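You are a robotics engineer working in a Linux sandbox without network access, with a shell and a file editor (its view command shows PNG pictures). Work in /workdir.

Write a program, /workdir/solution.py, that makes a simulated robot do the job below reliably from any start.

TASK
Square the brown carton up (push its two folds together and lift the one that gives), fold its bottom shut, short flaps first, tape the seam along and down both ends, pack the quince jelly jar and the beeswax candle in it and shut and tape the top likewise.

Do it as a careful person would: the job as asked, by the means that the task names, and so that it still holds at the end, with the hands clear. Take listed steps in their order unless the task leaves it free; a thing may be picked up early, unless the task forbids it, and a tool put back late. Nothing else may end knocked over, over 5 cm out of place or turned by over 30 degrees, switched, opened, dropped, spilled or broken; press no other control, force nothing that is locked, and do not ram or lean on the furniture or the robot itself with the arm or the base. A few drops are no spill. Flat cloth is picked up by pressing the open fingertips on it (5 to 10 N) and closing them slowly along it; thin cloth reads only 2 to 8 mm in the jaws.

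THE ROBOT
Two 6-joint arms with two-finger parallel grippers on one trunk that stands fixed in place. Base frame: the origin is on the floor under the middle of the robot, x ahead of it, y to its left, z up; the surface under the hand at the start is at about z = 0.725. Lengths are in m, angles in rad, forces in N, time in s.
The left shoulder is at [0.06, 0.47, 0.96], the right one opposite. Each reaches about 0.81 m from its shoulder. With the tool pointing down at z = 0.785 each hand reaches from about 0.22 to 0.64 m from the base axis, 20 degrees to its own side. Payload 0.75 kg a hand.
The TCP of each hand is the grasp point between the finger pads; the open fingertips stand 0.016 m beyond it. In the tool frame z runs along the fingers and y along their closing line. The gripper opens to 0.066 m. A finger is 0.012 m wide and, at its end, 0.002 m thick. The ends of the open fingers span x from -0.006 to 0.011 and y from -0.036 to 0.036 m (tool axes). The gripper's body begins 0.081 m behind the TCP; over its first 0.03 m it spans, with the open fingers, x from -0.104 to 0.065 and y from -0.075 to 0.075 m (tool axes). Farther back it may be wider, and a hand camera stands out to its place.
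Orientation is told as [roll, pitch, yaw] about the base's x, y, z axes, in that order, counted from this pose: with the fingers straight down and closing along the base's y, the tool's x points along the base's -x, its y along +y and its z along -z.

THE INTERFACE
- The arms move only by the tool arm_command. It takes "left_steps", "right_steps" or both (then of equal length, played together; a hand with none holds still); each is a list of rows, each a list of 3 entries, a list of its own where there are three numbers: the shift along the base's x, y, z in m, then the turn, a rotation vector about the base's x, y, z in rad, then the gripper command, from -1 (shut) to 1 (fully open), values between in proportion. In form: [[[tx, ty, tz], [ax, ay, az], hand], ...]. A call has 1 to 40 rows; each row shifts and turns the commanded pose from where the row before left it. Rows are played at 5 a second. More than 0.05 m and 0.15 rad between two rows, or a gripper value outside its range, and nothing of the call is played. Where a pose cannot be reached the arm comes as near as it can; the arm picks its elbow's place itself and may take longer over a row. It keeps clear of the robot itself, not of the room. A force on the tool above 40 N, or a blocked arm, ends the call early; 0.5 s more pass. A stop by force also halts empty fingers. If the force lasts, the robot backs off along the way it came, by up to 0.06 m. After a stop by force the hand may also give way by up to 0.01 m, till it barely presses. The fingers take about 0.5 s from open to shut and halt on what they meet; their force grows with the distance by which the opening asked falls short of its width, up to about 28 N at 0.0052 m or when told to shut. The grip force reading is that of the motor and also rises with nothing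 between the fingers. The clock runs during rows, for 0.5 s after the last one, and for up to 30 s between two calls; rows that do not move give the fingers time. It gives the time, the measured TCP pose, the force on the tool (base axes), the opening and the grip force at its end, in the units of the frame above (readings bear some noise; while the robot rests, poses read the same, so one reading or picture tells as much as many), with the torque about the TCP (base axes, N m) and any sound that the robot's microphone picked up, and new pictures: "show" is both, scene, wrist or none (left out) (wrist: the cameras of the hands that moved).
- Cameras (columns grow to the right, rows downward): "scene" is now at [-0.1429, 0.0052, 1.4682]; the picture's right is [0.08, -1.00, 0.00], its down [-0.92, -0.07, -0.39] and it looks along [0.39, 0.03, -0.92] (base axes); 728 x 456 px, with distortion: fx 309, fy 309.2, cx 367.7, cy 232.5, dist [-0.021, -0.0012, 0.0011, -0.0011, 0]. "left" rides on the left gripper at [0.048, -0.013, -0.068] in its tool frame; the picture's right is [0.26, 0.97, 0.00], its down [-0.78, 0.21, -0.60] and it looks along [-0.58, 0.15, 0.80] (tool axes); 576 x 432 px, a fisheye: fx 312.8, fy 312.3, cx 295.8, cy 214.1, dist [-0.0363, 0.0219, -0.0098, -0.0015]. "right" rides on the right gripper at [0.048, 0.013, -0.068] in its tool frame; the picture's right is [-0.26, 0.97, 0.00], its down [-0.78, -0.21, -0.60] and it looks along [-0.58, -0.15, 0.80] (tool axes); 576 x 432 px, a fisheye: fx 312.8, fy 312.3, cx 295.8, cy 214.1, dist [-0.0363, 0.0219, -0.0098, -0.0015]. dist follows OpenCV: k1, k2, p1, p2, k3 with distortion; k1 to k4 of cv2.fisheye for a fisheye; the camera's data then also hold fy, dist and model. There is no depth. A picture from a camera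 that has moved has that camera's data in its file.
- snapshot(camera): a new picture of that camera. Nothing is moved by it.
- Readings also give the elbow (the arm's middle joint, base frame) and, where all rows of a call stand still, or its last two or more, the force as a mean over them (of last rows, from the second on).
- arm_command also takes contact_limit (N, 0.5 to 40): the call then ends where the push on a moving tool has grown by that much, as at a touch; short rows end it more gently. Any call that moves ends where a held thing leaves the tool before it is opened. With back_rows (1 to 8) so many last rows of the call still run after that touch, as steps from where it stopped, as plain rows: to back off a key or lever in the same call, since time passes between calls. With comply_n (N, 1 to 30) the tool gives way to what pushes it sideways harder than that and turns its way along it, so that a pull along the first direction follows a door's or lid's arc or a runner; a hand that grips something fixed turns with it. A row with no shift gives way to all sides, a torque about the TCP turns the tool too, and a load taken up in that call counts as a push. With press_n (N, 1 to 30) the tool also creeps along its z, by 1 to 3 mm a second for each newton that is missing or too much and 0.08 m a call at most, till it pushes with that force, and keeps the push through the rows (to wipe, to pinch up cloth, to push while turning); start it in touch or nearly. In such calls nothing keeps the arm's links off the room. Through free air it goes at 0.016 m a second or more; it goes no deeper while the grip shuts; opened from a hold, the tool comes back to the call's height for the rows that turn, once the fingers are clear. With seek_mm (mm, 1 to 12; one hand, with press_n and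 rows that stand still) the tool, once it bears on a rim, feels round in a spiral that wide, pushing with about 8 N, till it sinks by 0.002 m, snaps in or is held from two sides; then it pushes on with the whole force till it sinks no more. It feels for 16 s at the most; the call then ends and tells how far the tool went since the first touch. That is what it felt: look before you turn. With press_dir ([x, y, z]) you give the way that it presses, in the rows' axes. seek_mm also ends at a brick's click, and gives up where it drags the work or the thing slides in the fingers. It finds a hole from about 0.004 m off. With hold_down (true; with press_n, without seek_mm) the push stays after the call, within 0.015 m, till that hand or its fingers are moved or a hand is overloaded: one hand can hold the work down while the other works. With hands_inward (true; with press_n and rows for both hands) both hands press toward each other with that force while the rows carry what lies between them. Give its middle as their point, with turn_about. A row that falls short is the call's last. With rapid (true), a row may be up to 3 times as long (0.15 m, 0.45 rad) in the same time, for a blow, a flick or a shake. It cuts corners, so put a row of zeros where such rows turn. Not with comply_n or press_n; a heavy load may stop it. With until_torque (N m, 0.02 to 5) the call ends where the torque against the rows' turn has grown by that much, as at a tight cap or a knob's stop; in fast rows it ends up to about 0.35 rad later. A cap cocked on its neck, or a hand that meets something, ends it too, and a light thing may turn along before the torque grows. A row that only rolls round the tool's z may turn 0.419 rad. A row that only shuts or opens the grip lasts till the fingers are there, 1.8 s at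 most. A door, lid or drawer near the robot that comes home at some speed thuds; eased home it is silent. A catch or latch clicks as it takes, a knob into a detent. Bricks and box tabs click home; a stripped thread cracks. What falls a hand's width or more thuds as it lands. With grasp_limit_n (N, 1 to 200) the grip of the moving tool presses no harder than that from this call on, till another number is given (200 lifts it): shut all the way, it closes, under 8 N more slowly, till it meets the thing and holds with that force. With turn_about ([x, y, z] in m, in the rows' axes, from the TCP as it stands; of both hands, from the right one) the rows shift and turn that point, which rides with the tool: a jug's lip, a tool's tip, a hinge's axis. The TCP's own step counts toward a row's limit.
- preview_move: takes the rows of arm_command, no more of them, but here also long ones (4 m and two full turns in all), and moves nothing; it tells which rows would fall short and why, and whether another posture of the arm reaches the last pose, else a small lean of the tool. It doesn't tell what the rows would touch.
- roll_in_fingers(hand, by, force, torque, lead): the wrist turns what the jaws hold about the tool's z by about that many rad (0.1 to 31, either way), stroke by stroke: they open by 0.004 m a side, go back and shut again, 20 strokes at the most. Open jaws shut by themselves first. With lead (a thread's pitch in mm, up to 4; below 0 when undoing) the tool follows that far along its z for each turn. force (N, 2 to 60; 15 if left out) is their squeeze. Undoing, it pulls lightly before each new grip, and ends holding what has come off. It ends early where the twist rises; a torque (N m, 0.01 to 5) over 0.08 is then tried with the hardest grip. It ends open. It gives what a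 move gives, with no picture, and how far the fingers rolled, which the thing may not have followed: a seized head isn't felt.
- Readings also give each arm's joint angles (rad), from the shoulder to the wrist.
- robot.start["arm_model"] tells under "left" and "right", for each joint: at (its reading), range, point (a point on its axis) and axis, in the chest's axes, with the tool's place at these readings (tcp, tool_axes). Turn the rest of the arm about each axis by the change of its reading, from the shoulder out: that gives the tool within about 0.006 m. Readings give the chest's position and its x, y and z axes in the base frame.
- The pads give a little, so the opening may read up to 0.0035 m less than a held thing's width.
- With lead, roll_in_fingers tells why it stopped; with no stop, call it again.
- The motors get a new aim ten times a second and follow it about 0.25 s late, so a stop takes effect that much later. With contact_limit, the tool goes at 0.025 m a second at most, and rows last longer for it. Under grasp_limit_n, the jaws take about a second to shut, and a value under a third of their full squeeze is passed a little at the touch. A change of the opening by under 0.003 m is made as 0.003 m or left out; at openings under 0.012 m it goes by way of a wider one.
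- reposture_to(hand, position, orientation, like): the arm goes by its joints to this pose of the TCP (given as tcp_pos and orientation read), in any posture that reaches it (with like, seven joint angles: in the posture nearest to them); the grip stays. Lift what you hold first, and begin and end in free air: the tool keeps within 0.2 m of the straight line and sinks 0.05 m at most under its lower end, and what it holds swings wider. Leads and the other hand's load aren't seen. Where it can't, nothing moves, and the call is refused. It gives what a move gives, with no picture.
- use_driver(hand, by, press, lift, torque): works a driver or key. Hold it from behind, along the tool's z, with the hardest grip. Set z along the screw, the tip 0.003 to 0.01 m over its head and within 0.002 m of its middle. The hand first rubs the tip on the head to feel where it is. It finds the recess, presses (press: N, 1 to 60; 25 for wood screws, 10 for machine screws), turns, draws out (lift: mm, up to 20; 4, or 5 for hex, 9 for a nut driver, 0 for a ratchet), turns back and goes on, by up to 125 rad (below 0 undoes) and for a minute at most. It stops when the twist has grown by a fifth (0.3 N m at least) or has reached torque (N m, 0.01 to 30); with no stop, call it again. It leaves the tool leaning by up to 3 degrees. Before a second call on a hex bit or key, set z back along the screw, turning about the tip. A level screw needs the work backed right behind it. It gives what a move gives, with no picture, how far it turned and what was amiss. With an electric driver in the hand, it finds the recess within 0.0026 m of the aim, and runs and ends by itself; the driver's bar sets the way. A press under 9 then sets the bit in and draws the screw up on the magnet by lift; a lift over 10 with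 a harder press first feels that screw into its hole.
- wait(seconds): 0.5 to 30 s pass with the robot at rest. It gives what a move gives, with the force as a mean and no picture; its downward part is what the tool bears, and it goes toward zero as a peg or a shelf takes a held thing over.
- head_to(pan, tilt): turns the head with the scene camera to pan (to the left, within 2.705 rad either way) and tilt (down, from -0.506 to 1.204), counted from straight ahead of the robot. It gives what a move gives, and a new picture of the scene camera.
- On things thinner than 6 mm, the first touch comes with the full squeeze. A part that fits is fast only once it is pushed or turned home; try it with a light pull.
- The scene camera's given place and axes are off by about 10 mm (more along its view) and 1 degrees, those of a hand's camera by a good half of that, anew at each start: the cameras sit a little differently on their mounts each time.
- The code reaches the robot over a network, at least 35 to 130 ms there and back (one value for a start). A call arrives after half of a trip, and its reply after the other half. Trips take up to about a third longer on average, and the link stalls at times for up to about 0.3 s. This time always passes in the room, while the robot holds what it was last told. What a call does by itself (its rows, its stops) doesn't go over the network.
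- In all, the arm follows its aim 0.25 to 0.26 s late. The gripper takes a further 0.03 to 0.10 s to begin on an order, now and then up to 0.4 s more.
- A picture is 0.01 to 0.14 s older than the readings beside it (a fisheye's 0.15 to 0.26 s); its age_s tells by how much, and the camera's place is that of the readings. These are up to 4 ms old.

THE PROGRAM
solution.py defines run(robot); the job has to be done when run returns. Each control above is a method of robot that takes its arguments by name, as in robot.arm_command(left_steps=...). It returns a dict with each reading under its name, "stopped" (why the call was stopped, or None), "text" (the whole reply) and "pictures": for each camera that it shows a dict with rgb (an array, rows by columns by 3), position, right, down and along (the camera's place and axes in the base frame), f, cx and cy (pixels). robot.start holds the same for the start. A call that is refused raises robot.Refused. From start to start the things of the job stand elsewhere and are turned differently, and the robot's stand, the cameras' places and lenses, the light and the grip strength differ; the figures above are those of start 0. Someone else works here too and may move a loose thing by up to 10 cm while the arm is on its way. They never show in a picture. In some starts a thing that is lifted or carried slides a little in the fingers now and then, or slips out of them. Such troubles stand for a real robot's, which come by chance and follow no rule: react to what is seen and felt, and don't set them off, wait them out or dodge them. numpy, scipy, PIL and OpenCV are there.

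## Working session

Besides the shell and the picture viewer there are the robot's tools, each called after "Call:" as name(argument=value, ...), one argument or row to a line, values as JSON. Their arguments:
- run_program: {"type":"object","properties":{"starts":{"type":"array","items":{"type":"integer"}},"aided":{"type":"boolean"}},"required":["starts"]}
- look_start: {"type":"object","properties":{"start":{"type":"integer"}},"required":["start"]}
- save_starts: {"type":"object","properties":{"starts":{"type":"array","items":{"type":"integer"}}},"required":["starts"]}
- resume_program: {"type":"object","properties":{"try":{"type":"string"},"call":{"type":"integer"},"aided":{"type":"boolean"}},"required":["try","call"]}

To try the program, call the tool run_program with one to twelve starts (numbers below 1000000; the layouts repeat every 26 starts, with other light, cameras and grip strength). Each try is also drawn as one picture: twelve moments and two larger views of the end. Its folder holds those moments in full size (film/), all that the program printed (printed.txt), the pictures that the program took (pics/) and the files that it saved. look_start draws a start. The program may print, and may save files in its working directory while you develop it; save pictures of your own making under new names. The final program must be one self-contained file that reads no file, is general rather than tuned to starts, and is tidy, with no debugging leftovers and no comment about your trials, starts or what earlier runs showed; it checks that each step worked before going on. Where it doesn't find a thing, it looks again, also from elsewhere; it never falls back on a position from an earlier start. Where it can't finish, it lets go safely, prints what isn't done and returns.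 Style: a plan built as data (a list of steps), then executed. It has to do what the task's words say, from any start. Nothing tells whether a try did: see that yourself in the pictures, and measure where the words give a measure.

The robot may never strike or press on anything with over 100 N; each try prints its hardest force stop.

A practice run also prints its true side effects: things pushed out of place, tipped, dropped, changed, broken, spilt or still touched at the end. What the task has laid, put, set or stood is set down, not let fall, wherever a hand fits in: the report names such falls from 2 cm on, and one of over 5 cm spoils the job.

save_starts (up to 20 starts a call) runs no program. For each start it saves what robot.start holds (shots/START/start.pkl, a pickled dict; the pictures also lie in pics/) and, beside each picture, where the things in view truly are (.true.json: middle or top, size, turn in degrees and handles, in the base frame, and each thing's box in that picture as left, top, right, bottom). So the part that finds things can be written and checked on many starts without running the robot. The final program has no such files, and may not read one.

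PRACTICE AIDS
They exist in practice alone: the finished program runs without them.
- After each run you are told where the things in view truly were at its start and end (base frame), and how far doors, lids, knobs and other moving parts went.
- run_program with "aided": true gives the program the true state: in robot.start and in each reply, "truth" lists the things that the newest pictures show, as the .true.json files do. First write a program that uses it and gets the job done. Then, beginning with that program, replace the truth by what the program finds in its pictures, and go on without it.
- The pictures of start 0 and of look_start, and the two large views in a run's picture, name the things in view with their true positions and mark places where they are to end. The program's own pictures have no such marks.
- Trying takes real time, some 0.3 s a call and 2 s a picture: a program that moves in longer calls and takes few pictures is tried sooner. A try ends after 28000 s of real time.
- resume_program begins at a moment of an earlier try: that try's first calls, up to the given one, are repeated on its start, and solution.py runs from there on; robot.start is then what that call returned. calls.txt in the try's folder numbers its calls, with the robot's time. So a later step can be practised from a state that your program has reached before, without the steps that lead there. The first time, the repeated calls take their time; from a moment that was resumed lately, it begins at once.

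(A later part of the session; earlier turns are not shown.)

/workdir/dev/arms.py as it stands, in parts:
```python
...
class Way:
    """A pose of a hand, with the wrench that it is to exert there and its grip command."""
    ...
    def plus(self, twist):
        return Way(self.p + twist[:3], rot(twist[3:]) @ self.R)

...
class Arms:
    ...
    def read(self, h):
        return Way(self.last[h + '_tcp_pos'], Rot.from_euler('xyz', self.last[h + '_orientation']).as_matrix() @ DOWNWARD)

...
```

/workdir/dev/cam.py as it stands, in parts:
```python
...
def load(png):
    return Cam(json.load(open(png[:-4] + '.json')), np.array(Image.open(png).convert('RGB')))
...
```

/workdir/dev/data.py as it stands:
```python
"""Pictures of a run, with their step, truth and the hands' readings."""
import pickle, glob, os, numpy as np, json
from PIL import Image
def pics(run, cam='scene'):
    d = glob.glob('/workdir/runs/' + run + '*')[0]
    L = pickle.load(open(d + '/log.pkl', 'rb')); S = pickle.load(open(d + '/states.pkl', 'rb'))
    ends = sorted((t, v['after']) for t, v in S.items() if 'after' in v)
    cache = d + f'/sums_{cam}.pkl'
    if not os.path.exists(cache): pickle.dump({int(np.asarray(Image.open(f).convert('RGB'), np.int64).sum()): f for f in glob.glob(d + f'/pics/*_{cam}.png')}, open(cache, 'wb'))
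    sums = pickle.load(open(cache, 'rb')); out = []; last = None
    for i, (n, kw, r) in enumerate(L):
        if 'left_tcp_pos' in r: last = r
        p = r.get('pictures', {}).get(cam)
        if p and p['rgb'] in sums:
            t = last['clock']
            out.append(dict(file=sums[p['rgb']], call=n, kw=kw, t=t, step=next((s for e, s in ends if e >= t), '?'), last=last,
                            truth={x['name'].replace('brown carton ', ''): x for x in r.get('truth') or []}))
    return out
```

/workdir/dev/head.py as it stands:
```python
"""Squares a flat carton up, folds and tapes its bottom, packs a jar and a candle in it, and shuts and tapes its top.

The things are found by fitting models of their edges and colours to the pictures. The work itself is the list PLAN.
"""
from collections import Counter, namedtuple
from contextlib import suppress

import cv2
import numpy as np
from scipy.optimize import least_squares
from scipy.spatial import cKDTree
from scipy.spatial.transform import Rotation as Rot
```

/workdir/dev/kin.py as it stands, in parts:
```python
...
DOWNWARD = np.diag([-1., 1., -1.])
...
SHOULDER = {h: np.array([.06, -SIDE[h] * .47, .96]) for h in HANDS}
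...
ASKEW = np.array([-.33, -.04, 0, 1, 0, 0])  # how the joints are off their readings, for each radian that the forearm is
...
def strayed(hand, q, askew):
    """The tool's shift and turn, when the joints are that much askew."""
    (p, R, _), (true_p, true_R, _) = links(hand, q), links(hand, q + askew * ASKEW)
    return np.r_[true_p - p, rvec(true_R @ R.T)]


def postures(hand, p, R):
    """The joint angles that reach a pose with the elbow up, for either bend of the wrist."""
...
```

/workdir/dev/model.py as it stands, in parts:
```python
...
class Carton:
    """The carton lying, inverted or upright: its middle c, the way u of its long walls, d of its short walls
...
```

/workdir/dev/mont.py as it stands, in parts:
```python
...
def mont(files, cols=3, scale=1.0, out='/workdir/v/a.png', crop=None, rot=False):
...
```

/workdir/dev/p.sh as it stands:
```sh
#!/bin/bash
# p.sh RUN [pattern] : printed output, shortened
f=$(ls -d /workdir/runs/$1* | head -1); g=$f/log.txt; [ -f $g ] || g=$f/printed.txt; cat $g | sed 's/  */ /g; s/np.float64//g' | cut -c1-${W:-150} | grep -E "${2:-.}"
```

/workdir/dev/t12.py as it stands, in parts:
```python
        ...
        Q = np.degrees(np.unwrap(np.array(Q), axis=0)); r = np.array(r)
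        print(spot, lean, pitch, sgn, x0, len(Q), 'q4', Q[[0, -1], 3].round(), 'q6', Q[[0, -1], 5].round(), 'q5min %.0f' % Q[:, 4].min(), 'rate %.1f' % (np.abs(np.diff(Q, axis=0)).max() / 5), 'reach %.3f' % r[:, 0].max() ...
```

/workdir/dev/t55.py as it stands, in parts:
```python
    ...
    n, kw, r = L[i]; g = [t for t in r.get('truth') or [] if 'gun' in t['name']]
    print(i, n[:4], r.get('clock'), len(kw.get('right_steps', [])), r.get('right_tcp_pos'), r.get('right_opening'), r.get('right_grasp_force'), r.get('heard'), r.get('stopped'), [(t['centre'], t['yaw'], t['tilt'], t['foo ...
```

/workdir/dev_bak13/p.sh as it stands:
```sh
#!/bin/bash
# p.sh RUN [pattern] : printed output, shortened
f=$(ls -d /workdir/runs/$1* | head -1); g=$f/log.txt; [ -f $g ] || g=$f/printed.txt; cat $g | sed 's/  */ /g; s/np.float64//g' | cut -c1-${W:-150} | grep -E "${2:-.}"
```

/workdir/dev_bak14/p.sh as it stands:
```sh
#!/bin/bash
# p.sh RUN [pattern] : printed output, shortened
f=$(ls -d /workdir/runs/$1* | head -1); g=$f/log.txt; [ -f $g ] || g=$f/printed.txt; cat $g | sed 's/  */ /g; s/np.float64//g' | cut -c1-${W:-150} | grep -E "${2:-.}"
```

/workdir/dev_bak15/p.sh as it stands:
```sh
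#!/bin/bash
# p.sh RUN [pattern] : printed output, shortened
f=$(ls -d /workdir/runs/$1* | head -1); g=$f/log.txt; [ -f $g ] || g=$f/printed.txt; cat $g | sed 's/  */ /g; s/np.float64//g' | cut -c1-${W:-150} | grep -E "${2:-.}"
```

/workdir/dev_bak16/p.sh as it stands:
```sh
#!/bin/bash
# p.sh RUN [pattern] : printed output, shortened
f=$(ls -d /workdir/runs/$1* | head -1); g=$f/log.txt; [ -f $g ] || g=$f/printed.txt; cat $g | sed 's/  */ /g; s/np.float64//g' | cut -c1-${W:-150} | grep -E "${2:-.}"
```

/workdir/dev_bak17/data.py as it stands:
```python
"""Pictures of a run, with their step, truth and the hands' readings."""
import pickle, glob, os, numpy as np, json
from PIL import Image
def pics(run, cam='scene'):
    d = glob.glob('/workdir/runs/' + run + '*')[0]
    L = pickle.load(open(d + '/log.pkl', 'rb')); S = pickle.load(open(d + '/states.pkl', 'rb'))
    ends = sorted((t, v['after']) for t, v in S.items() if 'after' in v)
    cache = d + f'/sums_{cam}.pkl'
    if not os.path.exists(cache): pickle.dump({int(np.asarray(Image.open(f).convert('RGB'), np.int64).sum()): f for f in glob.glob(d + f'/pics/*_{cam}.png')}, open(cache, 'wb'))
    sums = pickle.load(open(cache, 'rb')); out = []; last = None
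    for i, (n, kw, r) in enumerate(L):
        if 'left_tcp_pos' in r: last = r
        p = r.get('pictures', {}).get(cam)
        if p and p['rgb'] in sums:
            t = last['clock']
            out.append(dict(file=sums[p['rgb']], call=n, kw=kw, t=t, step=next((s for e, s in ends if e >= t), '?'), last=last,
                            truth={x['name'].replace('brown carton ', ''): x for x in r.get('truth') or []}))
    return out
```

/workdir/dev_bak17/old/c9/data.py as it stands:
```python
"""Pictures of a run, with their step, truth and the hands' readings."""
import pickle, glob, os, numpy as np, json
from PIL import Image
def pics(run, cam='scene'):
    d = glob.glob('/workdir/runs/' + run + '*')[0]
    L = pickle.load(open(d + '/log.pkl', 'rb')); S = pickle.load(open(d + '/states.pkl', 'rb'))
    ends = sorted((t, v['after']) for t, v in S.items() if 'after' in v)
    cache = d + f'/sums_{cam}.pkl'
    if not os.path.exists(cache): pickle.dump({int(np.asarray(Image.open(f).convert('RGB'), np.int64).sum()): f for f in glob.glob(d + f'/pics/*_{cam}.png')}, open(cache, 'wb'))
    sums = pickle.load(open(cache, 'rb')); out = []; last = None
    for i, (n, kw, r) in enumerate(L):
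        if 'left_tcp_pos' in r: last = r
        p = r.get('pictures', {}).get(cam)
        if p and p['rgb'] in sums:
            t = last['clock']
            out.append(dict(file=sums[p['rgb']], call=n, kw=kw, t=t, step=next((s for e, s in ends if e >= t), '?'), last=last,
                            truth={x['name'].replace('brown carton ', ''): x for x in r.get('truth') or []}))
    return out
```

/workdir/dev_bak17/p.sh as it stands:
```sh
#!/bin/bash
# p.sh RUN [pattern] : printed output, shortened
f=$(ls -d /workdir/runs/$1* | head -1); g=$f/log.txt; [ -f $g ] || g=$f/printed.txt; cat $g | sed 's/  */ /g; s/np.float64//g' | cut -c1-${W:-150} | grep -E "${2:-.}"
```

```bash
cd /workdir/dev; cat mont.py | head -20; cat tt.py | cut -c1-200 | head -20; python3 tt.py 105_start27 335 375 | cut -c1-170 | head -50
```

```text
import sys
from PIL import Image, ImageDraw
def mont(files, cols=3, scale=1.0, out='/workdir/v/a.png', crop=None, rot=False):
    ims=[Image.open(f).convert('RGB') for f in files]
    if rot: ims=[i.rotate(180) if 'scene' not in f else i for i,f in zip(ims,files)]
    if crop: ims=[i.crop(crop) for i in ims]
    ims=[i.resize((int(i.width*scale),int(i.height*scale)),Image.LANCZOS) for i in ims]
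    w=max(i.width for i in ims); h=max(i.height for i in ims)
    W=Image.new('RGB',(w*min(cols,len(ims)),h*((len(ims)+cols-1)//cols)))
    for k,(i,f) in enumerate(zip(ims,files)):
        ImageDraw.Draw(i).text((3,3),f.split('/')[-1],fill=(0,255,255))
        W.paste(i,((k%cols)*w,(k//cols)*h))
    W.save(out)
if __name__=='__main__':
    import argparse
    a=argparse.ArgumentParser(); a.add_argument('files',nargs='+'); a.add_argument('-c',type=int,default=3); a.add_argument('-s',type=float,default=1); a.add_argument('-o',default='/workdir/v/a.png'); a.add_argument('-k'); a.add_argument('-r',action='store_true')
    a=a.parse_args(); mont(a.files,a.c,a.s,a.o,tuple(map(int,a.k.split(','))) if a.k else None,a.r)
"""python3 tt.py RUN t0 t1 : true roller in the true carton's frame"""
import sys, pickle, glob
exec(''.join(open(f).read() for f in ('head.py','kin.py','model.py')))
src = open('dbg2.py').read(); exec(src[:src.index('def _report')])
def felt(r, o, A, c):
    q = np.delete(r['right_joint angles'], 2); p, R, J = links('right', q)
    w = np.r_[r['right_ft_force'], r['right_ft_torque']] + 4.4 * np.r_[Z, np.cross(o + A @ GUN_MASS - p, Z)]
    sig = np.array([.3, 3, 2, .26, .5, .08]); out = []
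    for n in (c.u, Z):
        a = J.T @ np.r_[n, np.cross(o - p, n)] / sig; out.append(a @ (J.T @ w / sig) / (a @ a))
    return out + [J.T @ w]
def rows(run, t0=0, t1=1e9):
    L = pickle.load(open(glob.glob('/workdir/runs/' + run + '*')[0] + '/log.pkl', 'rb'))
    for n, kw, r in L:
        if not r.get('truth') or 'right_tcp_pos' not in r: continue
        T = {t['name'].replace('brown carton ', ''): t for t in r['truth']}
        c = true_carton(T); g = T.get('green tape gun')
        if not c or not g or c.stance == 'lying' or g['tilt'] < 50: continue
        R = Rot.from_euler('xyz', r['right_orientation']).as_matrix() @ DOWNWARD
        d = unit(np.array(g['centre']) - g['handles'][0]); z = unit(np.cross(d, -R[:, 1])); x = rot(-z * np.arcsin(.185)) @ d; y = np.cross(z, x)
336.9 al -114 sd 12 z -46 lean -6 roll  2 tw -0 jaw -3 pry -3 sw 42 Fu  4.1 Fz-11.2 op 23.0 L 15 box 395 -59 -38 rip 
338.0 al -115 sd 12 z -36 lean -6 roll  1 tw -0 jaw -3 pry -4 sw 41 Fu  3.4 Fz -8.4 op 23.0 L 13 box 395 -59 -38  
339.2 al -115 sd 13 z -33 lean -6 roll  1 tw -4 jaw  0 pry -3 sw 42 Fu  4.1 Fz-10.1 op 23.0 L 13 box 395 -59 -38  
340.3 al -113 sd 13 z -27 lean -6 roll  1 tw -3 jaw -0 pry -3 sw 42 Fu  4.9 Fz-10.6 op 23.0 L 14 box 395 -59 -38 rip 
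341.5 al -115 sd 12 z -20 lean -5 roll  1 tw -3 jaw -1 pry -4 sw 42 Fu  4.9 Fz-11.5 op 23.0 L 15 box 395 -59 -38  
342.6 al -114 sd 13 z -13 lean -5 roll  1 tw -4 jaw  0 pry -4 sw 42 Fu  4.4 Fz-11.4 op 23.0 L 14 box 395 -59 -38 rip 
343.8 al -115 sd 11 z  -5 lean -5 roll  1 tw -2 jaw -2 pry -4 sw 42 Fu  5.0 Fz-12.6 op 23.0 L 14 box 395 -59 -38  
345.3 al -113 sd 18 z   2 lean-11 roll  3 tw -3 jaw -1 pry  1 sw 43 Fu  0.0 Fz -0.8 op 21.7 L 13 box 395 -59 -38  
346.2 al -115 sd 16 z  24 lean-11 roll  3 tw -1 jaw -3 pry  1 sw 42 Fu -0.1 Fz  0.2 op 21.7 L 11 box 395 -59 -38  
348.2 al  -90 sd 15 z  21 lean 10 roll  2 tw -3 jaw  1 pry  1 sw 42 Fu  0.3 Fz  2.8 op 21.7 L 12 box 395 -59 -38  
353.2 al -114 sd -1 z  -0 lean 14 roll -2 tw -3 jaw  0 pry  1 sw 42 Fu  1.9 Fz  7.2 op 21.7 L 12 box 395 -58 -38 rip 
354.4 al -114 sd -2 z -11 lean 14 roll -2 tw -3 jaw  1 pry  1 sw 42 Fu  2.0 Fz  7.4 op 21.7 L 12 box 395 -58 -38  
355.5 al -113 sd -6 z -20 lean 14 roll -2 tw -0 jaw -2 pry  1 sw 42 Fu  2.2 Fz  7.9 op 21.7 L 12 box 395 -58 -38  
357.3 al -115 sd  7 z -26 lean 13 roll -2 tw -3 jaw -1 pry  1 sw 42 Fu  1.3 Fz  1.9 op 21.7 L 12 box 395 -58 -38 snap 
358.4 al -115 sd  6 z -30 lean 15 roll -2 tw -4 jaw  0 pry  1 sw 41 Fu  2.3 Fz  8.6 op 21.7 L 10 box 395 -58 -38  
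359.6 al -114 sd  7 z -30 lean 15 roll -2 tw -5 jaw  1 pry  1 sw 42 Fu  2.9 Fz 10.9 op 21.7 L 12 box 395 -58 -38  
360.7 al -113 sd  5 z -31 lean 16 roll -2 tw -4 jaw -0 pry  0 sw 42 Fu  3.8 Fz 13.9 op 21.7 L 11 box 395 -58 -38  
361.9 al -113 sd  4 z -30 lean 18 roll -2 tw -2 jaw -1 pry -0 sw 42 Fu  4.6 Fz 14.2 op 21.9 L 13 box 395 -58 -38 rip 
363.1 al -114 sd  5 z -30 lean 19 roll -2 tw -4 jaw  0 pry -2 sw 43 Fu  4.4 Fz 14.6 op 22.0 L 12 box 395 -58 -38  
364.2 al -114 sd  5 z -29 lean 20 roll -2 tw -5 jaw  1 pry -2 sw 43 Fu  5.1 Fz 14.1 op 22.0 L 14 box 395 -58 -38  
365.3 al -116 sd  4 z -29 lean 22 roll -1 tw -5 jaw  0 pry -4 sw 43 Fu  5.0 Fz 14.0 op 22.4 L 14 box 395 -58 -38  
366.5 al -114 sd  5 z -29 lean 23 roll -1 tw -6 jaw  1 pry -5 sw 44 Fu  6.3 Fz 14.3 op 23.0 L 14 box 394 -58 -38  
367.6 al -114 sd  5 z -26 lean 24 roll -1 tw -5 jaw  1 pry -5 sw 44 Fu  6.3 Fz 15.1 op 23.2 L 15 box 394 -58 -38  
368.8 al -113 sd  6 z -23 lean 26 roll -1 tw -5 jaw  1 pry -5 sw 44 Fu  7.5 Fz 16.7 op 23.2 L 14 box 394 -58 -38  
372.7 al -115 sd 22 z  -1 lean 14 roll  3 tw -2 jaw -2 pry  1 sw 45 Fu  0.9 Fz  0.9 op 21.7 L 13 box 393 -57 -37  
374.4 al -126 sd 24 z   1 lean 12 roll  3 tw -3 jaw -2 pry  2 sw 45 Fu  0.2 Fz -2.1 op 21.7 L 13 box 393 -57 -37  
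```

```bash
cd /workdir/dev; cat > t62.py <<'E'
import sys, glob, re
for d in sorted(sum((glob.glob('/workdir/runs/' + a + '*') for a in sys.argv[1:]), [])):
    L = [l.strip() for l in open(d + '/log.txt')]; o = []; step = ''
    for i, l in enumerate(L):
        if l.startswith('==== STEP'): step = l.split()[3]
        if l.startswith('held') and L[i - 1].startswith('press'):
            a, s, z = map(float, L[i - 1].split()[1:4]); n = [float(v) for v in re.findall(r'-?\d+\.\d*', l)]
            k = 1
            while L[i + k].startswith('press') or L[i + k].startswith('harder'): k += 1
            wall = sum(L[i + j].startswith('press') for j in range(1, k)) > 1
            if not wall: o.append('%s%d:%d' % (step[5], a, 13.75 - z + n[1]))
    print(d[-11:], ' '.join(o))
E
python3 t62.py 097 105; W=150 ./p.sh 105_start27 | awk '/STEP 12/,/STEP 8/' | sed -n 14,26p
```

```text
097_start26 f-97:4 s-50:3 n56:3 f-97:3 s-49:1 n58:7
097_start29 f-96:0 s-51:0 n58:1 f-93:1 s-49:2 n56:2
097_start32 
097_start34 f-95:0 s-50:1 n57:2 f-95:1 s-50:0 n57:1
097_start36 f-96:1 s-50:2 n58:2 f-96:3 s-51:2 n58:4
097_start37 f-93:1 s-51:1 n57:4
097_start39 
097_start40 f-94:3 s-50:2 n55:3 f-95:5 s-49:2 n57:7
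105_start27 f-109:30 f-98:33 f-90:31 f-102:27 f-83:34 f-71:30
105_start28 f-94:2 s-51:5 n54:4 f-97:4 s-49:1 n56:4
105_start30 f-97:0 s-52:0 n57:11 f-97:0 s-49:0 n57:11
105_start31 f-94:-4 s-53:-1 n57:6 f-96:-1 s-49:-1 n56:7
105_start32 f-96:2 s-51:0 n58:1 f-97:3 s-49:0 n59:2
105_start33 f-95:1 s-50:0 n56:1 f-96:1 s-52:0 n59:7
105_start35 f-96:0 s-52:0 n54:2 f-97:0 s-51:0 n58:6
105_start38 f-95:0 s-49:0 n55:1 f-97:1 s-50:0 n56:6
105_start39 f-96:-3 s-51:-3 n57:3 f-97:-3 s-52:0 n58:3
105_start41 f-95:0 s-49:1 n55:11 f-58:56 f-53:47 f-50:24 f-59:36 f-51:16 f-46:11 f-93:0 s-49:1 n56:1 f-97:1 s-49:1 n57:5 n59:4
press -106 2 -11 F 4.2 -7 op 0.023 rrr
press -106 2 -3 F 4.6 -6 op 0.023 rrr
rolled -106 2 -3 F 4.6 -6 op 0.023 rrr
 held q 2.74 change [-1. -7. -5.] [ 1. 3. -3.] err [-4. -2. 2.][-1. 0. 0.]
press -109 10 3 F 2.0 -3 op 0.0217 rrrr
press -109 12 -8 F 2.2 -4 op 0.0217 rrrr
press -109 13 -16 F 2.0 -3 op 0.0217 rrrr
 held q 2.50 change [1. 0. 3.] [-1. -1. -0.] err [-3. -1. 4.][ 0. -0. 0.]
rolled -63 17 -6 F 6.8 -5 op 0.0232 rrrrsr
 held q 2.42 change [ 9. 1. -14.] [-2. 5. 1.] err [-21. -12. 9.][-2. 1. 1.]
press -99 8 1 F -0.1 -3 op 0.0217 rrrrsr
press -99 9 -7 F -0.4 -3 op 0.0217 rrrrsr
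press -98 10 -18 F -0.2 -3 op 0.0217 rrrrsr
```

```bash
cd /workdir/dev; cat > t63.py <<'E'
"""python3 t63.py RUN t0 t1: roller as believed, and as aimed"""
import sys, pickle, glob
exec(''.join(open(f).read() for f in ('head.py','kin.py','arms.py','model.py')))
d = glob.glob('/workdir/runs/' + sys.argv[1] + '*')[0]
L = pickle.load(open(d + '/log.pkl', 'rb')); S = pickle.load(open(d + '/states.pkl', 'rb'))
np.set_printoptions(precision=1, suppress=True, linewidth=200)
for n, kw, r in L:
    if 'clock' not in r or not float(sys.argv[2]) <= r['clock'] <= float(sys.argv[3]) or n != 'arm_command': continue
    s = S[round(r['clock'], 1)]; c = Carton(**s['job']['carton'][1]); ih = s['job']['in_hand']
    if ih is None: continue
    q = np.delete(r['right_joint angles'], 2)
    at = Way(r['right_tcp_pos'], Rot.from_euler('xyz', r['right_orientation']).as_matrix() @ DOWNWARD).plus(strayed('right', q, s['arms']['askew']['right']))
    g = s['arms']['goal']['right']; A = np.array([-c.u, np.cross(Z, -c.u), Z])
    print(r['clock'], 'is', (A @ (at.p + at.R @ ih[0] - c.top) * 1e3).round(), 'aim', (A @ (g[1] + g[2] @ ih[0] - c.top) * 1e3).round(), 'tcp', (A @ (at.p - g[1]) * 1e3).round(), 'dq', np.degrees(q + s['arms']['askew']['right'] * ASKEW - s['arms']['q']['right']), r.get('heard') or '')
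E
python3 t63.py 105_start27 345 356; echo; W=150 ./p.sh 105_start41 | awk '/STEP 14/,/STEP 15/' | cut -c1-140 | grep -v "^press" | head -64
```

```text
345.3 is [-122.    0.   -1.] aim [-122.   -0.   -3.] tcp [-0.  0.  2.] dq [-0.   0.1 -0.6 -0.2  0.5  0.1] 
346.2 is [-122.   -0.   23.] aim [-122.   -0.   20.] tcp [-0. -0.  3.] dq [-0.   0.2 -0.8 -0.4  0.7  0.5] 
348.2 is [-93.  -1.  25.] aim [-96.  -0.  28.] tcp [ 2. -3. -3.] dq [ 0.1  1.  -1.1  0.7  1.  -0.9] 
348.9 is [-97.  -1.  29.] aim [-96.  -0.  28.] tcp [-0. -1.  1.] dq [ 0.2  0.2 -0.5 -0.7  0.2  0.6] 
350.2 is [-96.   0.  32.] aim [-96.  -0.  28.] tcp [-1.  1.  4.] dq [-0.  -0.1 -0.5  0.   0.5  0.1] 
350.9 is [-98.  -3.  32.] aim [-96.  -0.  28.] tcp [-1. -1.  4.] dq [-0.   0.1 -0.5 -0.4  0.   0.3] 
351.7 is [-95.  -0.  27.] aim [-96.  -0.  28.] tcp [ 1. -1. -1.] dq [-0.   0.3 -0.2  0.4  0.1 -0.4] 
353.2 is [-109.   10.    3.] aim [-96.  -0.  14.] tcp [ -8.   4. -12.] dq [-0.7  0.5  1.1 -0.7  0.  -1.4] rip
354.4 is [-109.   12.   -8.] aim [-96.  -0.   6.] tcp [ -9.   4. -15.] dq [-1.   0.7  0.9 -0.   0.3 -2.2] 
355.5 is [-109.   13.  -16.] aim [-96.  -0.  -2.] tcp [ -9.   4. -15.] dq [-1.   0.8  0.9  0.1  0.5 -2.3] 

==== STEP 14 tape_near_end t 419.4
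held l t 428.7 p [ 0.445 -0.055 0.911] e [ 2. -1. 5.] [0. 0. 0.] F [-2.0, 3.5, 22.2] op 0.0
 held q 2.46 change [ -2. -18. -7.] [ 0. 2. -5.] err [2. 1. 0.][-0. 0. -0.]
 held q 2.53 change [ 1. 14. 1.] [ 1. -1. 4.] err [1. 1. 0.][ 1. -0. -0.]
rolled 98 1 9 F 4.0 -2 op 0.0216 rrrrrrrrrrrrrrrrrr
 held q 2.62 change [ 1. -4. -1.] [-0. -0. -1.] err [ 3. -0. -0.][-0. -0. -1.]
 held q 2.61 change [ -3. -19. 1.] [ 2. -1. -5.] err [ 3. 2. -0.][-0. -0. 0.]
rolled 116 -2 -47 F -4.8 -3 op 0.0224 rrrrrrrrrrrrrrrrrrrrr
 STOP stopped in row 6 (right hand): the arm was blocked; the commanded pose is now the measured one
Setback (tape the near end of the bottom): stopped in row 6 (right hand): the arm was blocked; the commanded pose is now the measured one
 at t 464.2 tape_near_end:1711 move:245 demand:339 demand:102
 TRUE wall 87 b[104 ? 91 91] t[0 ? 1 0] ton [0.353, -0.102, 0.841] y-37.0 t90
 held q 2.95 change [ 3. 10. 5.] [ 2. -1. 3.] err [-0. 2. 3.][-1. -1. 0.]
nose down r t 485.9 p [ 0.383 -0.33 0.908] e [-2. 1. 3.] [1. 2. 0.] F [2.8, 1.5, -3.9] op 0.0219
 seen carton inverted [ 0.396 -0.052] yaw -37 angle 88 [103. 89. 89.] q 1.78 err [ 0. -1. 0. 2.]
 TRUE wall 87 b[104 ? 91 91] t[? ? 1 ?] ton [0.353, -0.102, 0.841] y-37.0 t90
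==== STEP 8 restore_gun t 505.9
 seen gun plate [ 0.365 -0.338 0.754] yaw -25 q 3.20 err [ 1. -3. 0.] 0 tilt 0
 gun off home 4 mm
==== STEP 9 align t 508.8
==== STEP 10 hold_shut t 509.9
 TRUE wall 87 b[104 ? 91 91] t[0 ? 1 0] ton [0.353, -0.102, 0.841] y-37.0 t90
 stayed? 1 mm q 1.73
hold l t 526.4 p [ 0.337 -0.007 0.915] e [-5. 5. 1.] [ 5. 4. -1.] F [-1.1, 0.9, -0.3] op 0.0367
 TRUE wall 87 b[104 ? 91 91] t[0 ? 0 1] ton [0.353, -0.102, 0.841] y-37.0 t90
 stayed? 1 mm q 1.30
==== STEP 11 take_gun t 528.1
 seen gun plate [ 0.364 -0.338 0.754] yaw -25 q 3.18 err [ 1. -3. 0.] 0 tilt 0
 gun stayed? 0 mm q 3.05
grip r t 548.9 p [ 0.292 -0.318 0.746] e [ 1. -1. -1.] [ 0. 0. -1.] F [-0.1, -0.3, 0.3] op 0.0219
 held q 2.59 change [ 1. 12. -18.] [-12. 9. 4.] err [2. 9. 1.][-8. 0. 3.]
==== STEP 12 tape_far_end t 563.7
 held q 2.71 change [ 2. -1. -5.] [ 7. 1. -0.] err [ 5. 12. -2.][1. 1. 3.]
 held q 2.86 change [-3. -7. 4.] [ 0. -1. -2.] err [2. 5. 3.][-2. -0. 1.]
 held q 3.05 change [ 1. 0. -3.] [1. 1. 0.] err [ 3. 5. -1.][2. 0. 1.]
rolled -48 -2 -41 F 0.2 -5 op 0.0216 rrrrrrrrrrrrrrrrrrrrrs
 held q 2.85 change [-1. 1. 3.] [-1. -1. 0.] err [2. 6. 1.][ 1. -0. 2.]
 held q 3.06 change [-0. -2. -2.] [ 1. 0. -1.] err [ 2. 5. -0.][ 2. -0. 2.]
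rolled -40 -2 -31 F -0.1 -5 op 0.0216 rrrrrrrrrrrrrrrrrrrrrs
 held q 2.89 change [0. 1. 2.] [-1. -0. 0.] err [2. 7. 1.][ 1. -0. 2.]
 held q 3.08 change [ 1. 0. -2.] [0. 0. 0.] err [ 3. 7. -1.][1. 0. 2.]
rolled -40 -13 -10 F -0.1 -4 op 0.0216 rrrrrrrrrrrrrrrrrrrrrs
 held q 2.91 change [-2. -1. 2.] [ 0. -0. -0.] err [1. 3. 0.][ 2. -0. 1.]
 held q 3.11 change [ 1. -0. -2.] [-0. 0. -0.] err [2. 4. 1.][-0. 0. 1.]
rolled -48 2 -21 F -0.3 -5 op 0.0216 rrrrrrrrrrrrrrrrrrrrrs
 held q 2.93 change [-1. 0. 2.] [-1. -1. -0.] err [1. 4. 2.][-1. -0. 1.]
 held q 2.77 change [ 1. -0. -1.] [-0. 0. -0.] err [2. 5. 1.][-1. 0. 1.]
rolled -40 -23 -1 F -0.2 -3 op 0.0216 rrrrrrrrrrrrrrrrrrrrrs
 held q 2.86 change [-0. 2. 1.] [ 1. -0. 1.] err [1. 6. 2.][-1. -0. 2.]
 held q 2.81 change [-1. -3. -1.] [-0. -0. -1.] err [0. 2. 2.][ 0. -0. 1.]
rolled -33 8 6 F -0.1 -3 op 0.0216 rrrrrrrrrrrrrrrrrrrrrs
Setback (tape the far end of the bottom): the tape would not stick
 at t 659.7 tape_far_end:1681 lay:1672
 TRUE wall 87 b[104 ? 91 91] t[0 ? 0 1] ton [0.294, -0.054, 0.841] y-34.0 t90
 )) thud
 STOP stopped in row 1 (right hand): the held thing left the tool; the commanded pose is now the measured one
 seen carton inverted [ 0.335 -0.001] yaw -34 angle 88 [102. 89. 90.] q 1.70 err [0. 0. 0. 1.]
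 TRUE wall 87 b[104 104 91 91] t[0 ? 0 1] ton [0.294, -0.054, 0.841] y-34.0 t90
==== STEP 8 restore_gun t 676.2
 seen gun back [ 0.337 -0.391 0.753] yaw -27 q 2.90 err [-1. 1. 3.] -180 tilt 175
 gun off home 249 mm
 gun stayed? 2 mm q 2.67
grip r t 691.6 p [ 0.399 -0.433 0.756] e [-0. 1. -1.] [-0. 0. 0.] F [1.8, 0.4, -1.1] op 0.0467
Setback (have the tape gun ready): the handle of the tape gun was missed
```

```bash
cd /workdir/dev; python3 t63.py 105_start41 459 470 | cut -c1-150; python3 tt.py 105_start41 459 470 | cut -c1-150; python3 - <<'E'
import pickle
L = pickle.load(open('/workdir/runs/105_start41/log.pkl', 'rb'))
for n, kw, r in L:
    if 'clock' in r and 460 < r['clock'] < 470 and n != 'snapshot': print(r['clock'], n, r['left_tcp_pos'], r['left_ft_force'], r['right_tcp_pos'], r['right_ft_force'], r['right_ft_torque'], r['right_joint angles'], r.get('stopped') and r['text'][:330])
E
```

```text
460.0 is [116.  -2. -41.] aim [119.  -0. -40.] tcp [-4. -2. -0.] dq [-0.5 -0.6  1.  -0.1 -0.7  0.7] rip
461.0 is [116.  -2. -47.] aim [119.  -0. -46.] tcp [-4. -1. -0.] dq [-0.4 -0.7  1.2 -0.  -0.8  0.8] 
462.6 is [134.  -0. -46.] aim [135.   0. -47.] tcp [-1.  0.  1.] dq [-0.1 -0.3  0.8 -0.2 -0.2  0.2] 
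464.2 is [ 128.   16. -108.] aim [171.   0.  35.] tcp [  45.   -3. -190.] dq [  7.7  21.7   4.  -19.7   3.    7. ] 
460.0 al  117 sd -9 z -42 lean 53 roll  0 tw -4 jaw  3 pry  8 sw 46 Fu -5.1 Fz -3.2 op 22.4 L 21 box 396 -51 -37 rip 
461.0 al  117 sd -9 z -48 lean 53 roll  0 tw -4 jaw  3 pry  8 sw 46 Fu -5.0 Fz -3.6 op 22.4 L 20 box 395 -51 -37  
462.6 al  133 sd-12 z -45 lean 54 roll  0 tw -3 jaw  2 pry  7 sw 46 Fu  1.1 Fz  0.0 op 22.4 L 22 box 396 -51 -37  
464.2 al  130 sd-27 z-108 lean 49 roll -4 tw -4 jaw  3 pry  8 sw 46 Fu  0.8 Fz -0.5 op 22.4 L  2 box 396 -51 -37  stopped in row 6 (right hand):
461.0 arm_command [0.4505, -0.0541, 0.9191] [0.6, 0.1, 20.4] [0.2012, 0.1177, 0.9927] [-4.1, 3.1, -2.7] [0.68, 0.8, -0.08] [1.646, 0.85, 0.0, 0.874, -1.204, 1.443, 0.461] None
462.6 arm_command [0.4505, -0.0541, 0.9191] [-1.7, 2.8, 22.2] [0.1847, 0.1283, 0.9925] [0.3, -6.1, -3.6] [0.29, 0.2, 0.07] [1.674, 0.922, 0.0, 0.744, -1.201, 1.494, 0.405] None
464.2 arm_command [0.4505, -0.0539, 0.9198] [-1.7, 2.5, 1.9] [0.1989, 0.1172, 0.9385] [0.6, -4.6, -3.7] [0.33, 0.28, 0.04] [1.634, 0.906, 0.0, 0.883, -1.096, 1.412, 0.483] clock: 464.2
left_tcp_pos: [0.4505, -0.0539, 0.9198]
left_orientation: [-0.709, -0.668, -0.929]
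left_ft_force: [-1.7, 2.5, 1.9]
left_ft_torque: [-0.04, -0.03, 0.02]
left_opening: 0.0
left_grasp_force: 25.7
left_joint angles: [0.702, 0.944, 0.0, 0.789, 0.942, 1.154, -0.775]
left_elbow: [0.2719, 0.29, 1.0869]
right_tcp_pos: [0.198
465.4 wait [0.4505, -0.0539, 0.9198] [-1.8, 2.3, 1.9] [0.1976, 0.1178, 0.9397] [0.8, -4.9, -3.8] [0.32, 0.27, 0.08] [1.635, 0.906, 0.0, 0.878, -1.096, 1.414, 0.483] None
```

```bash
cd /workdir/dev; cat > t64.py <<'E'
import sys, pickle, glob
exec(''.join(open(f).read() for f in ('head.py','kin.py','arms.py','model.py')))
np.set_printoptions(precision=3, suppress=True, linewidth=200)
d = '/workdir/runs/105_start41'
L = pickle.load(open(d + '/log.pkl', 'rb')); S = pickle.load(open(d + '/states.pkl', 'rb'))
for n, kw, r in L:
    if r.get('clock') == 464.2 and n == 'arm_command':
        print(r['text'][r['text'].index('chest axes'):][:600])
        o = S[462.6]['arms']['order']['right']; w = Way(o[1], o[2])
        for row in kw['right_steps'][:10]:
            w = w.plus(np.r_[row[0], row[1]]); P = postures('right', w.p, w.R)
            print(w.p, 'reach %.3f' % np.linalg.norm(w.p - .2 * w.R[:, 2] - SHOULDER['right']), P and P[0])
        o = S[462.6]['arms']['order']['left']; print('left', postures('left', o[1], o[2])[0], r['left_joint angles'])
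E
python3 t64.py; grep -h "STOP" ../runs/09[0-9]*/log.txt ../runs/10*/log.txt | grep -v "as much as" | sed 's/row [0-9]*//' | sort | uniq -c; grep -l "blocked" ../runs/0[6-9]*/log.txt ../runs/10*/log.txt | tr '\n' ' '
```

```text
chest axes: [[1.0, 0.0, 0.0], [0.0, 1.0, 0.0], [0.0, 0.0, 1.0]]
head pan, tilt: [0.0, 0.951]
stops so far: 1
stopped in row 6 (right hand): the arm was blocked; the commanded pose is now the measured one
[0.189 0.125 1.01 ] reach 0.581 [ 1.665  0.869  0.775 -1.184  1.474  0.411]
[0.193 0.122 1.015] reach 0.577 [ 1.655  0.832  0.813 -1.162  1.453  0.431]
[0.197 0.119 1.02 ] reach 0.574 [ 1.645  0.797  0.847 -1.139  1.432  0.447]
[0.201 0.116 1.025] reach 0.571 [ 1.634  0.764  0.879 -1.117  1.41   0.462]
[0.204 0.113 1.03 ] reach 0.568 [ 1.623  0.731  0.908 -1.094  1.389  0.475]
[0.208 0.109 1.035] reach 0.565 [ 1.612  0.7    0.935 -1.07   1.368  0.485]
[0.212 0.106 1.04 ] reach 0.562 [ 1.6    0.67   0.959 -1.047  1.347  0.494]
[0.213 0.105 1.047] reach 0.562 [ 1.591  0.646  0.964 -1.014  1.333  0.497]
[0.215 0.103 1.054] reach 0.561 [ 1.582  0.623  0.968 -0.981  1.319  0.499]
[0.216 0.102 1.061] reach 0.561 [ 1.572  0.6    0.971 -0.948  1.305  0.5  ]
left [ 0.704  1.001  0.832  0.921  1.14  -0.804] [0.702, 0.944, 0.0, 0.789, 0.942, 1.154, -0.775]
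      1    STOP stopped in  (left hand): the force on the tool passed its limit at 44 N (the readings are from after the 
      3    STOP stopped in  (left hand): the force on the tool passed its limit at 45 N (the readings are from after the 
      1    STOP stopped in  (left hand): the force on the tool passed its limit at 51 N (the readings are from after the 
     23    STOP stopped in  (left hand): the held thing left the tool; the commanded pose is now the measured one
      1    STOP stopped in  (right hand): the arm was blocked (hand on something outside); the commanded pose is now the 
      3    STOP stopped in  (right hand): the arm was blocked; the commanded pose is now the measured one
      1    STOP stopped in  (right hand): the force on the tool passed its limit at 40 N (the readings are from after th
      1    STOP stopped in  (right hand): the force on the tool passed its limit at 41 N (the readings are from after the
      2    STOP stopped in  (right hand): the force on the tool passed its limit at 44 N (the readings are from after the
     17    STOP stopped in  (right hand): the held thing left the tool; the commanded pose is now the measured one
../runs/075_start4/log.txt ../runs/076_start2/log.txt ../runs/076_start4/log.txt ../runs/076_start9/log.txt ../runs/087_start21/log.txt ../runs/097_start37/log.txt ../runs/105_start27/log.txt ../runs/105_start41/log.txt 
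```

```bash
cd /workdir/dev; grep -H "Setback.*blocked" ../runs/0[6-9]*/log.txt | cut -c9-130; for r in 28 30 31 33 35 38 39 41; do python3 - $r <<'E'
import sys, pickle, numpy as np
exec(''.join(open(f).read() for f in ('head.py','kin.py','arms.py','model.py')))
d = '/workdir/runs/105_start' + sys.argv[1]
L = pickle.load(open(d + '/log.pkl', 'rb')); S = pickle.load(open(d + '/states.pkl', 'rb')); o = []
for n, kw, r in L:
    s = S.get(round(r.get('clock', 0), 1))
    if n == 'arm_command' and s and s['index'] == 14 and 'right_steps' in kw:
        w = s['arms']['order']['right']; P = postures('right', w[1], w[2]); q = np.delete(r['right_joint angles'], 2)
        wr = np.array(r['right_tcp_pos']) - .2 * w[2][:, 2]
        if P: o.append((q[1], r['clock'], np.round(wr, 3), r['left_elbow'], round(P[0][1] - q[1], 3)))
print(sys.argv[1], max(o, key=lambda v: v[0]))
E
done
```

```text
087_start21/log.txt:Setback (tape the near end of the bottom): stopped in row 6 (right hand): the arm was blocked; the com
097_start37/log.txt:Setback (set the carton straight): stopped in row 5 (right hand): the arm was blocked (hand on somethi
28 (np.float64(0.796), 475.9, array([0.002, 0.076, 1.059]), [0.2688, 0.2853, 1.086], np.float64(0.013))
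30 (np.float64(0.812), 526.1, array([-0.004,  0.085,  1.113]), [0.2702, 0.2842, 1.0831], np.float64(0.018))
31 (np.float64(0.902), 475.5, array([-0.018,  0.094,  1.063]), [0.265, 0.279, 1.0828], np.float64(-0.001))
33 (np.float64(0.855), 455.0, array([-0.014,  0.09 ,  1.081]), [0.2692, 0.2871, 1.0881], np.float64(0.028))
35 (np.float64(0.791), 471.2, array([0.005, 0.079, 1.075]), [0.268, 0.2851, 1.088], np.float64(0.024))
38 (np.float64(0.819), 452.8, array([-0.016,  0.081,  1.07 ]), [0.2709, 0.287, 1.0859], np.float64(0.016))
39 (np.float64(0.693), 487.1, array([-0.009,  0.047,  1.053]), [0.2731, 0.286, 1.08], np.float64(0.011))
41 (np.float64(0.922), 462.6, array([0.   , 0.101, 1.064]), [0.2719, 0.29, 1.0869], np.float64(0.009))
```

```bash
cd /workdir/dev; python3 - <<'E'
import pickle
from data import pics
from mont import mont
for run in ('087_start21', '105_start41'):
    L = pickle.load(open(f'/workdir/runs/{run}/log.pkl', 'rb')); A = [(kw, r) for n, kw, r in L if n == 'arm_command']
    i = [k for k, (kw, r) in enumerate(A) if 'blocked' in (r.get('stopped') or '')][0]
    for kw, r in A[i - 1:i + 3]: print(run, r['clock'], len(kw.get('right_steps', [])), r['right_joint angles'], r['right_ft_force'], r.get('heard'))
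P = [p for p in pics('105_start41') if 462 < p['t'] < 466 and 'scene' in p['file']]
print([p['t'] for p in P]); mont([p['file'] for p in P[:2]], 2, 1)
E
```

```text
087_start21 1104.5 7 [1.588, 0.916, 0.0, 0.684, -1.065, 1.262, 0.054] [0.3, -5.4, -5.4] None
087_start21 1106.6 6 [1.585, 0.915, 0.0, 0.7, -1.052, 1.211, -0.007] [-0.1, 0.3, -3.3] None
087_start21 1110.2 28 [1.518, 0.906, 0.0, 0.623, -0.848, 1.223, -0.051] [0.3, 1.0, -3.3] None
087_start21 1111.8 4 [1.522, 0.906, 0.0, 0.63, -0.869, 1.22, -0.066] [0.5, -5.0, -0.8] snap
105_start41 462.6 5 [1.674, 0.922, 0.0, 0.744, -1.201, 1.494, 0.405] [0.3, -6.1, -3.6] None
105_start41 464.2 21 [1.634, 0.906, 0.0, 0.883, -1.096, 1.412, 0.483] [0.6, -4.6, -3.7] None
105_start41 471.6 28 [1.45, -0.073, 0.0, 1.546, -0.644, 1.152, 0.517] [0.7, 3.6, -2.8] snap
105_start41 475.8 18 [0.286, 0.108, 0.0, 1.381, 0.485, 1.056, -0.73] [-2.9, -0.8, -6.3] None
[464.2]
```

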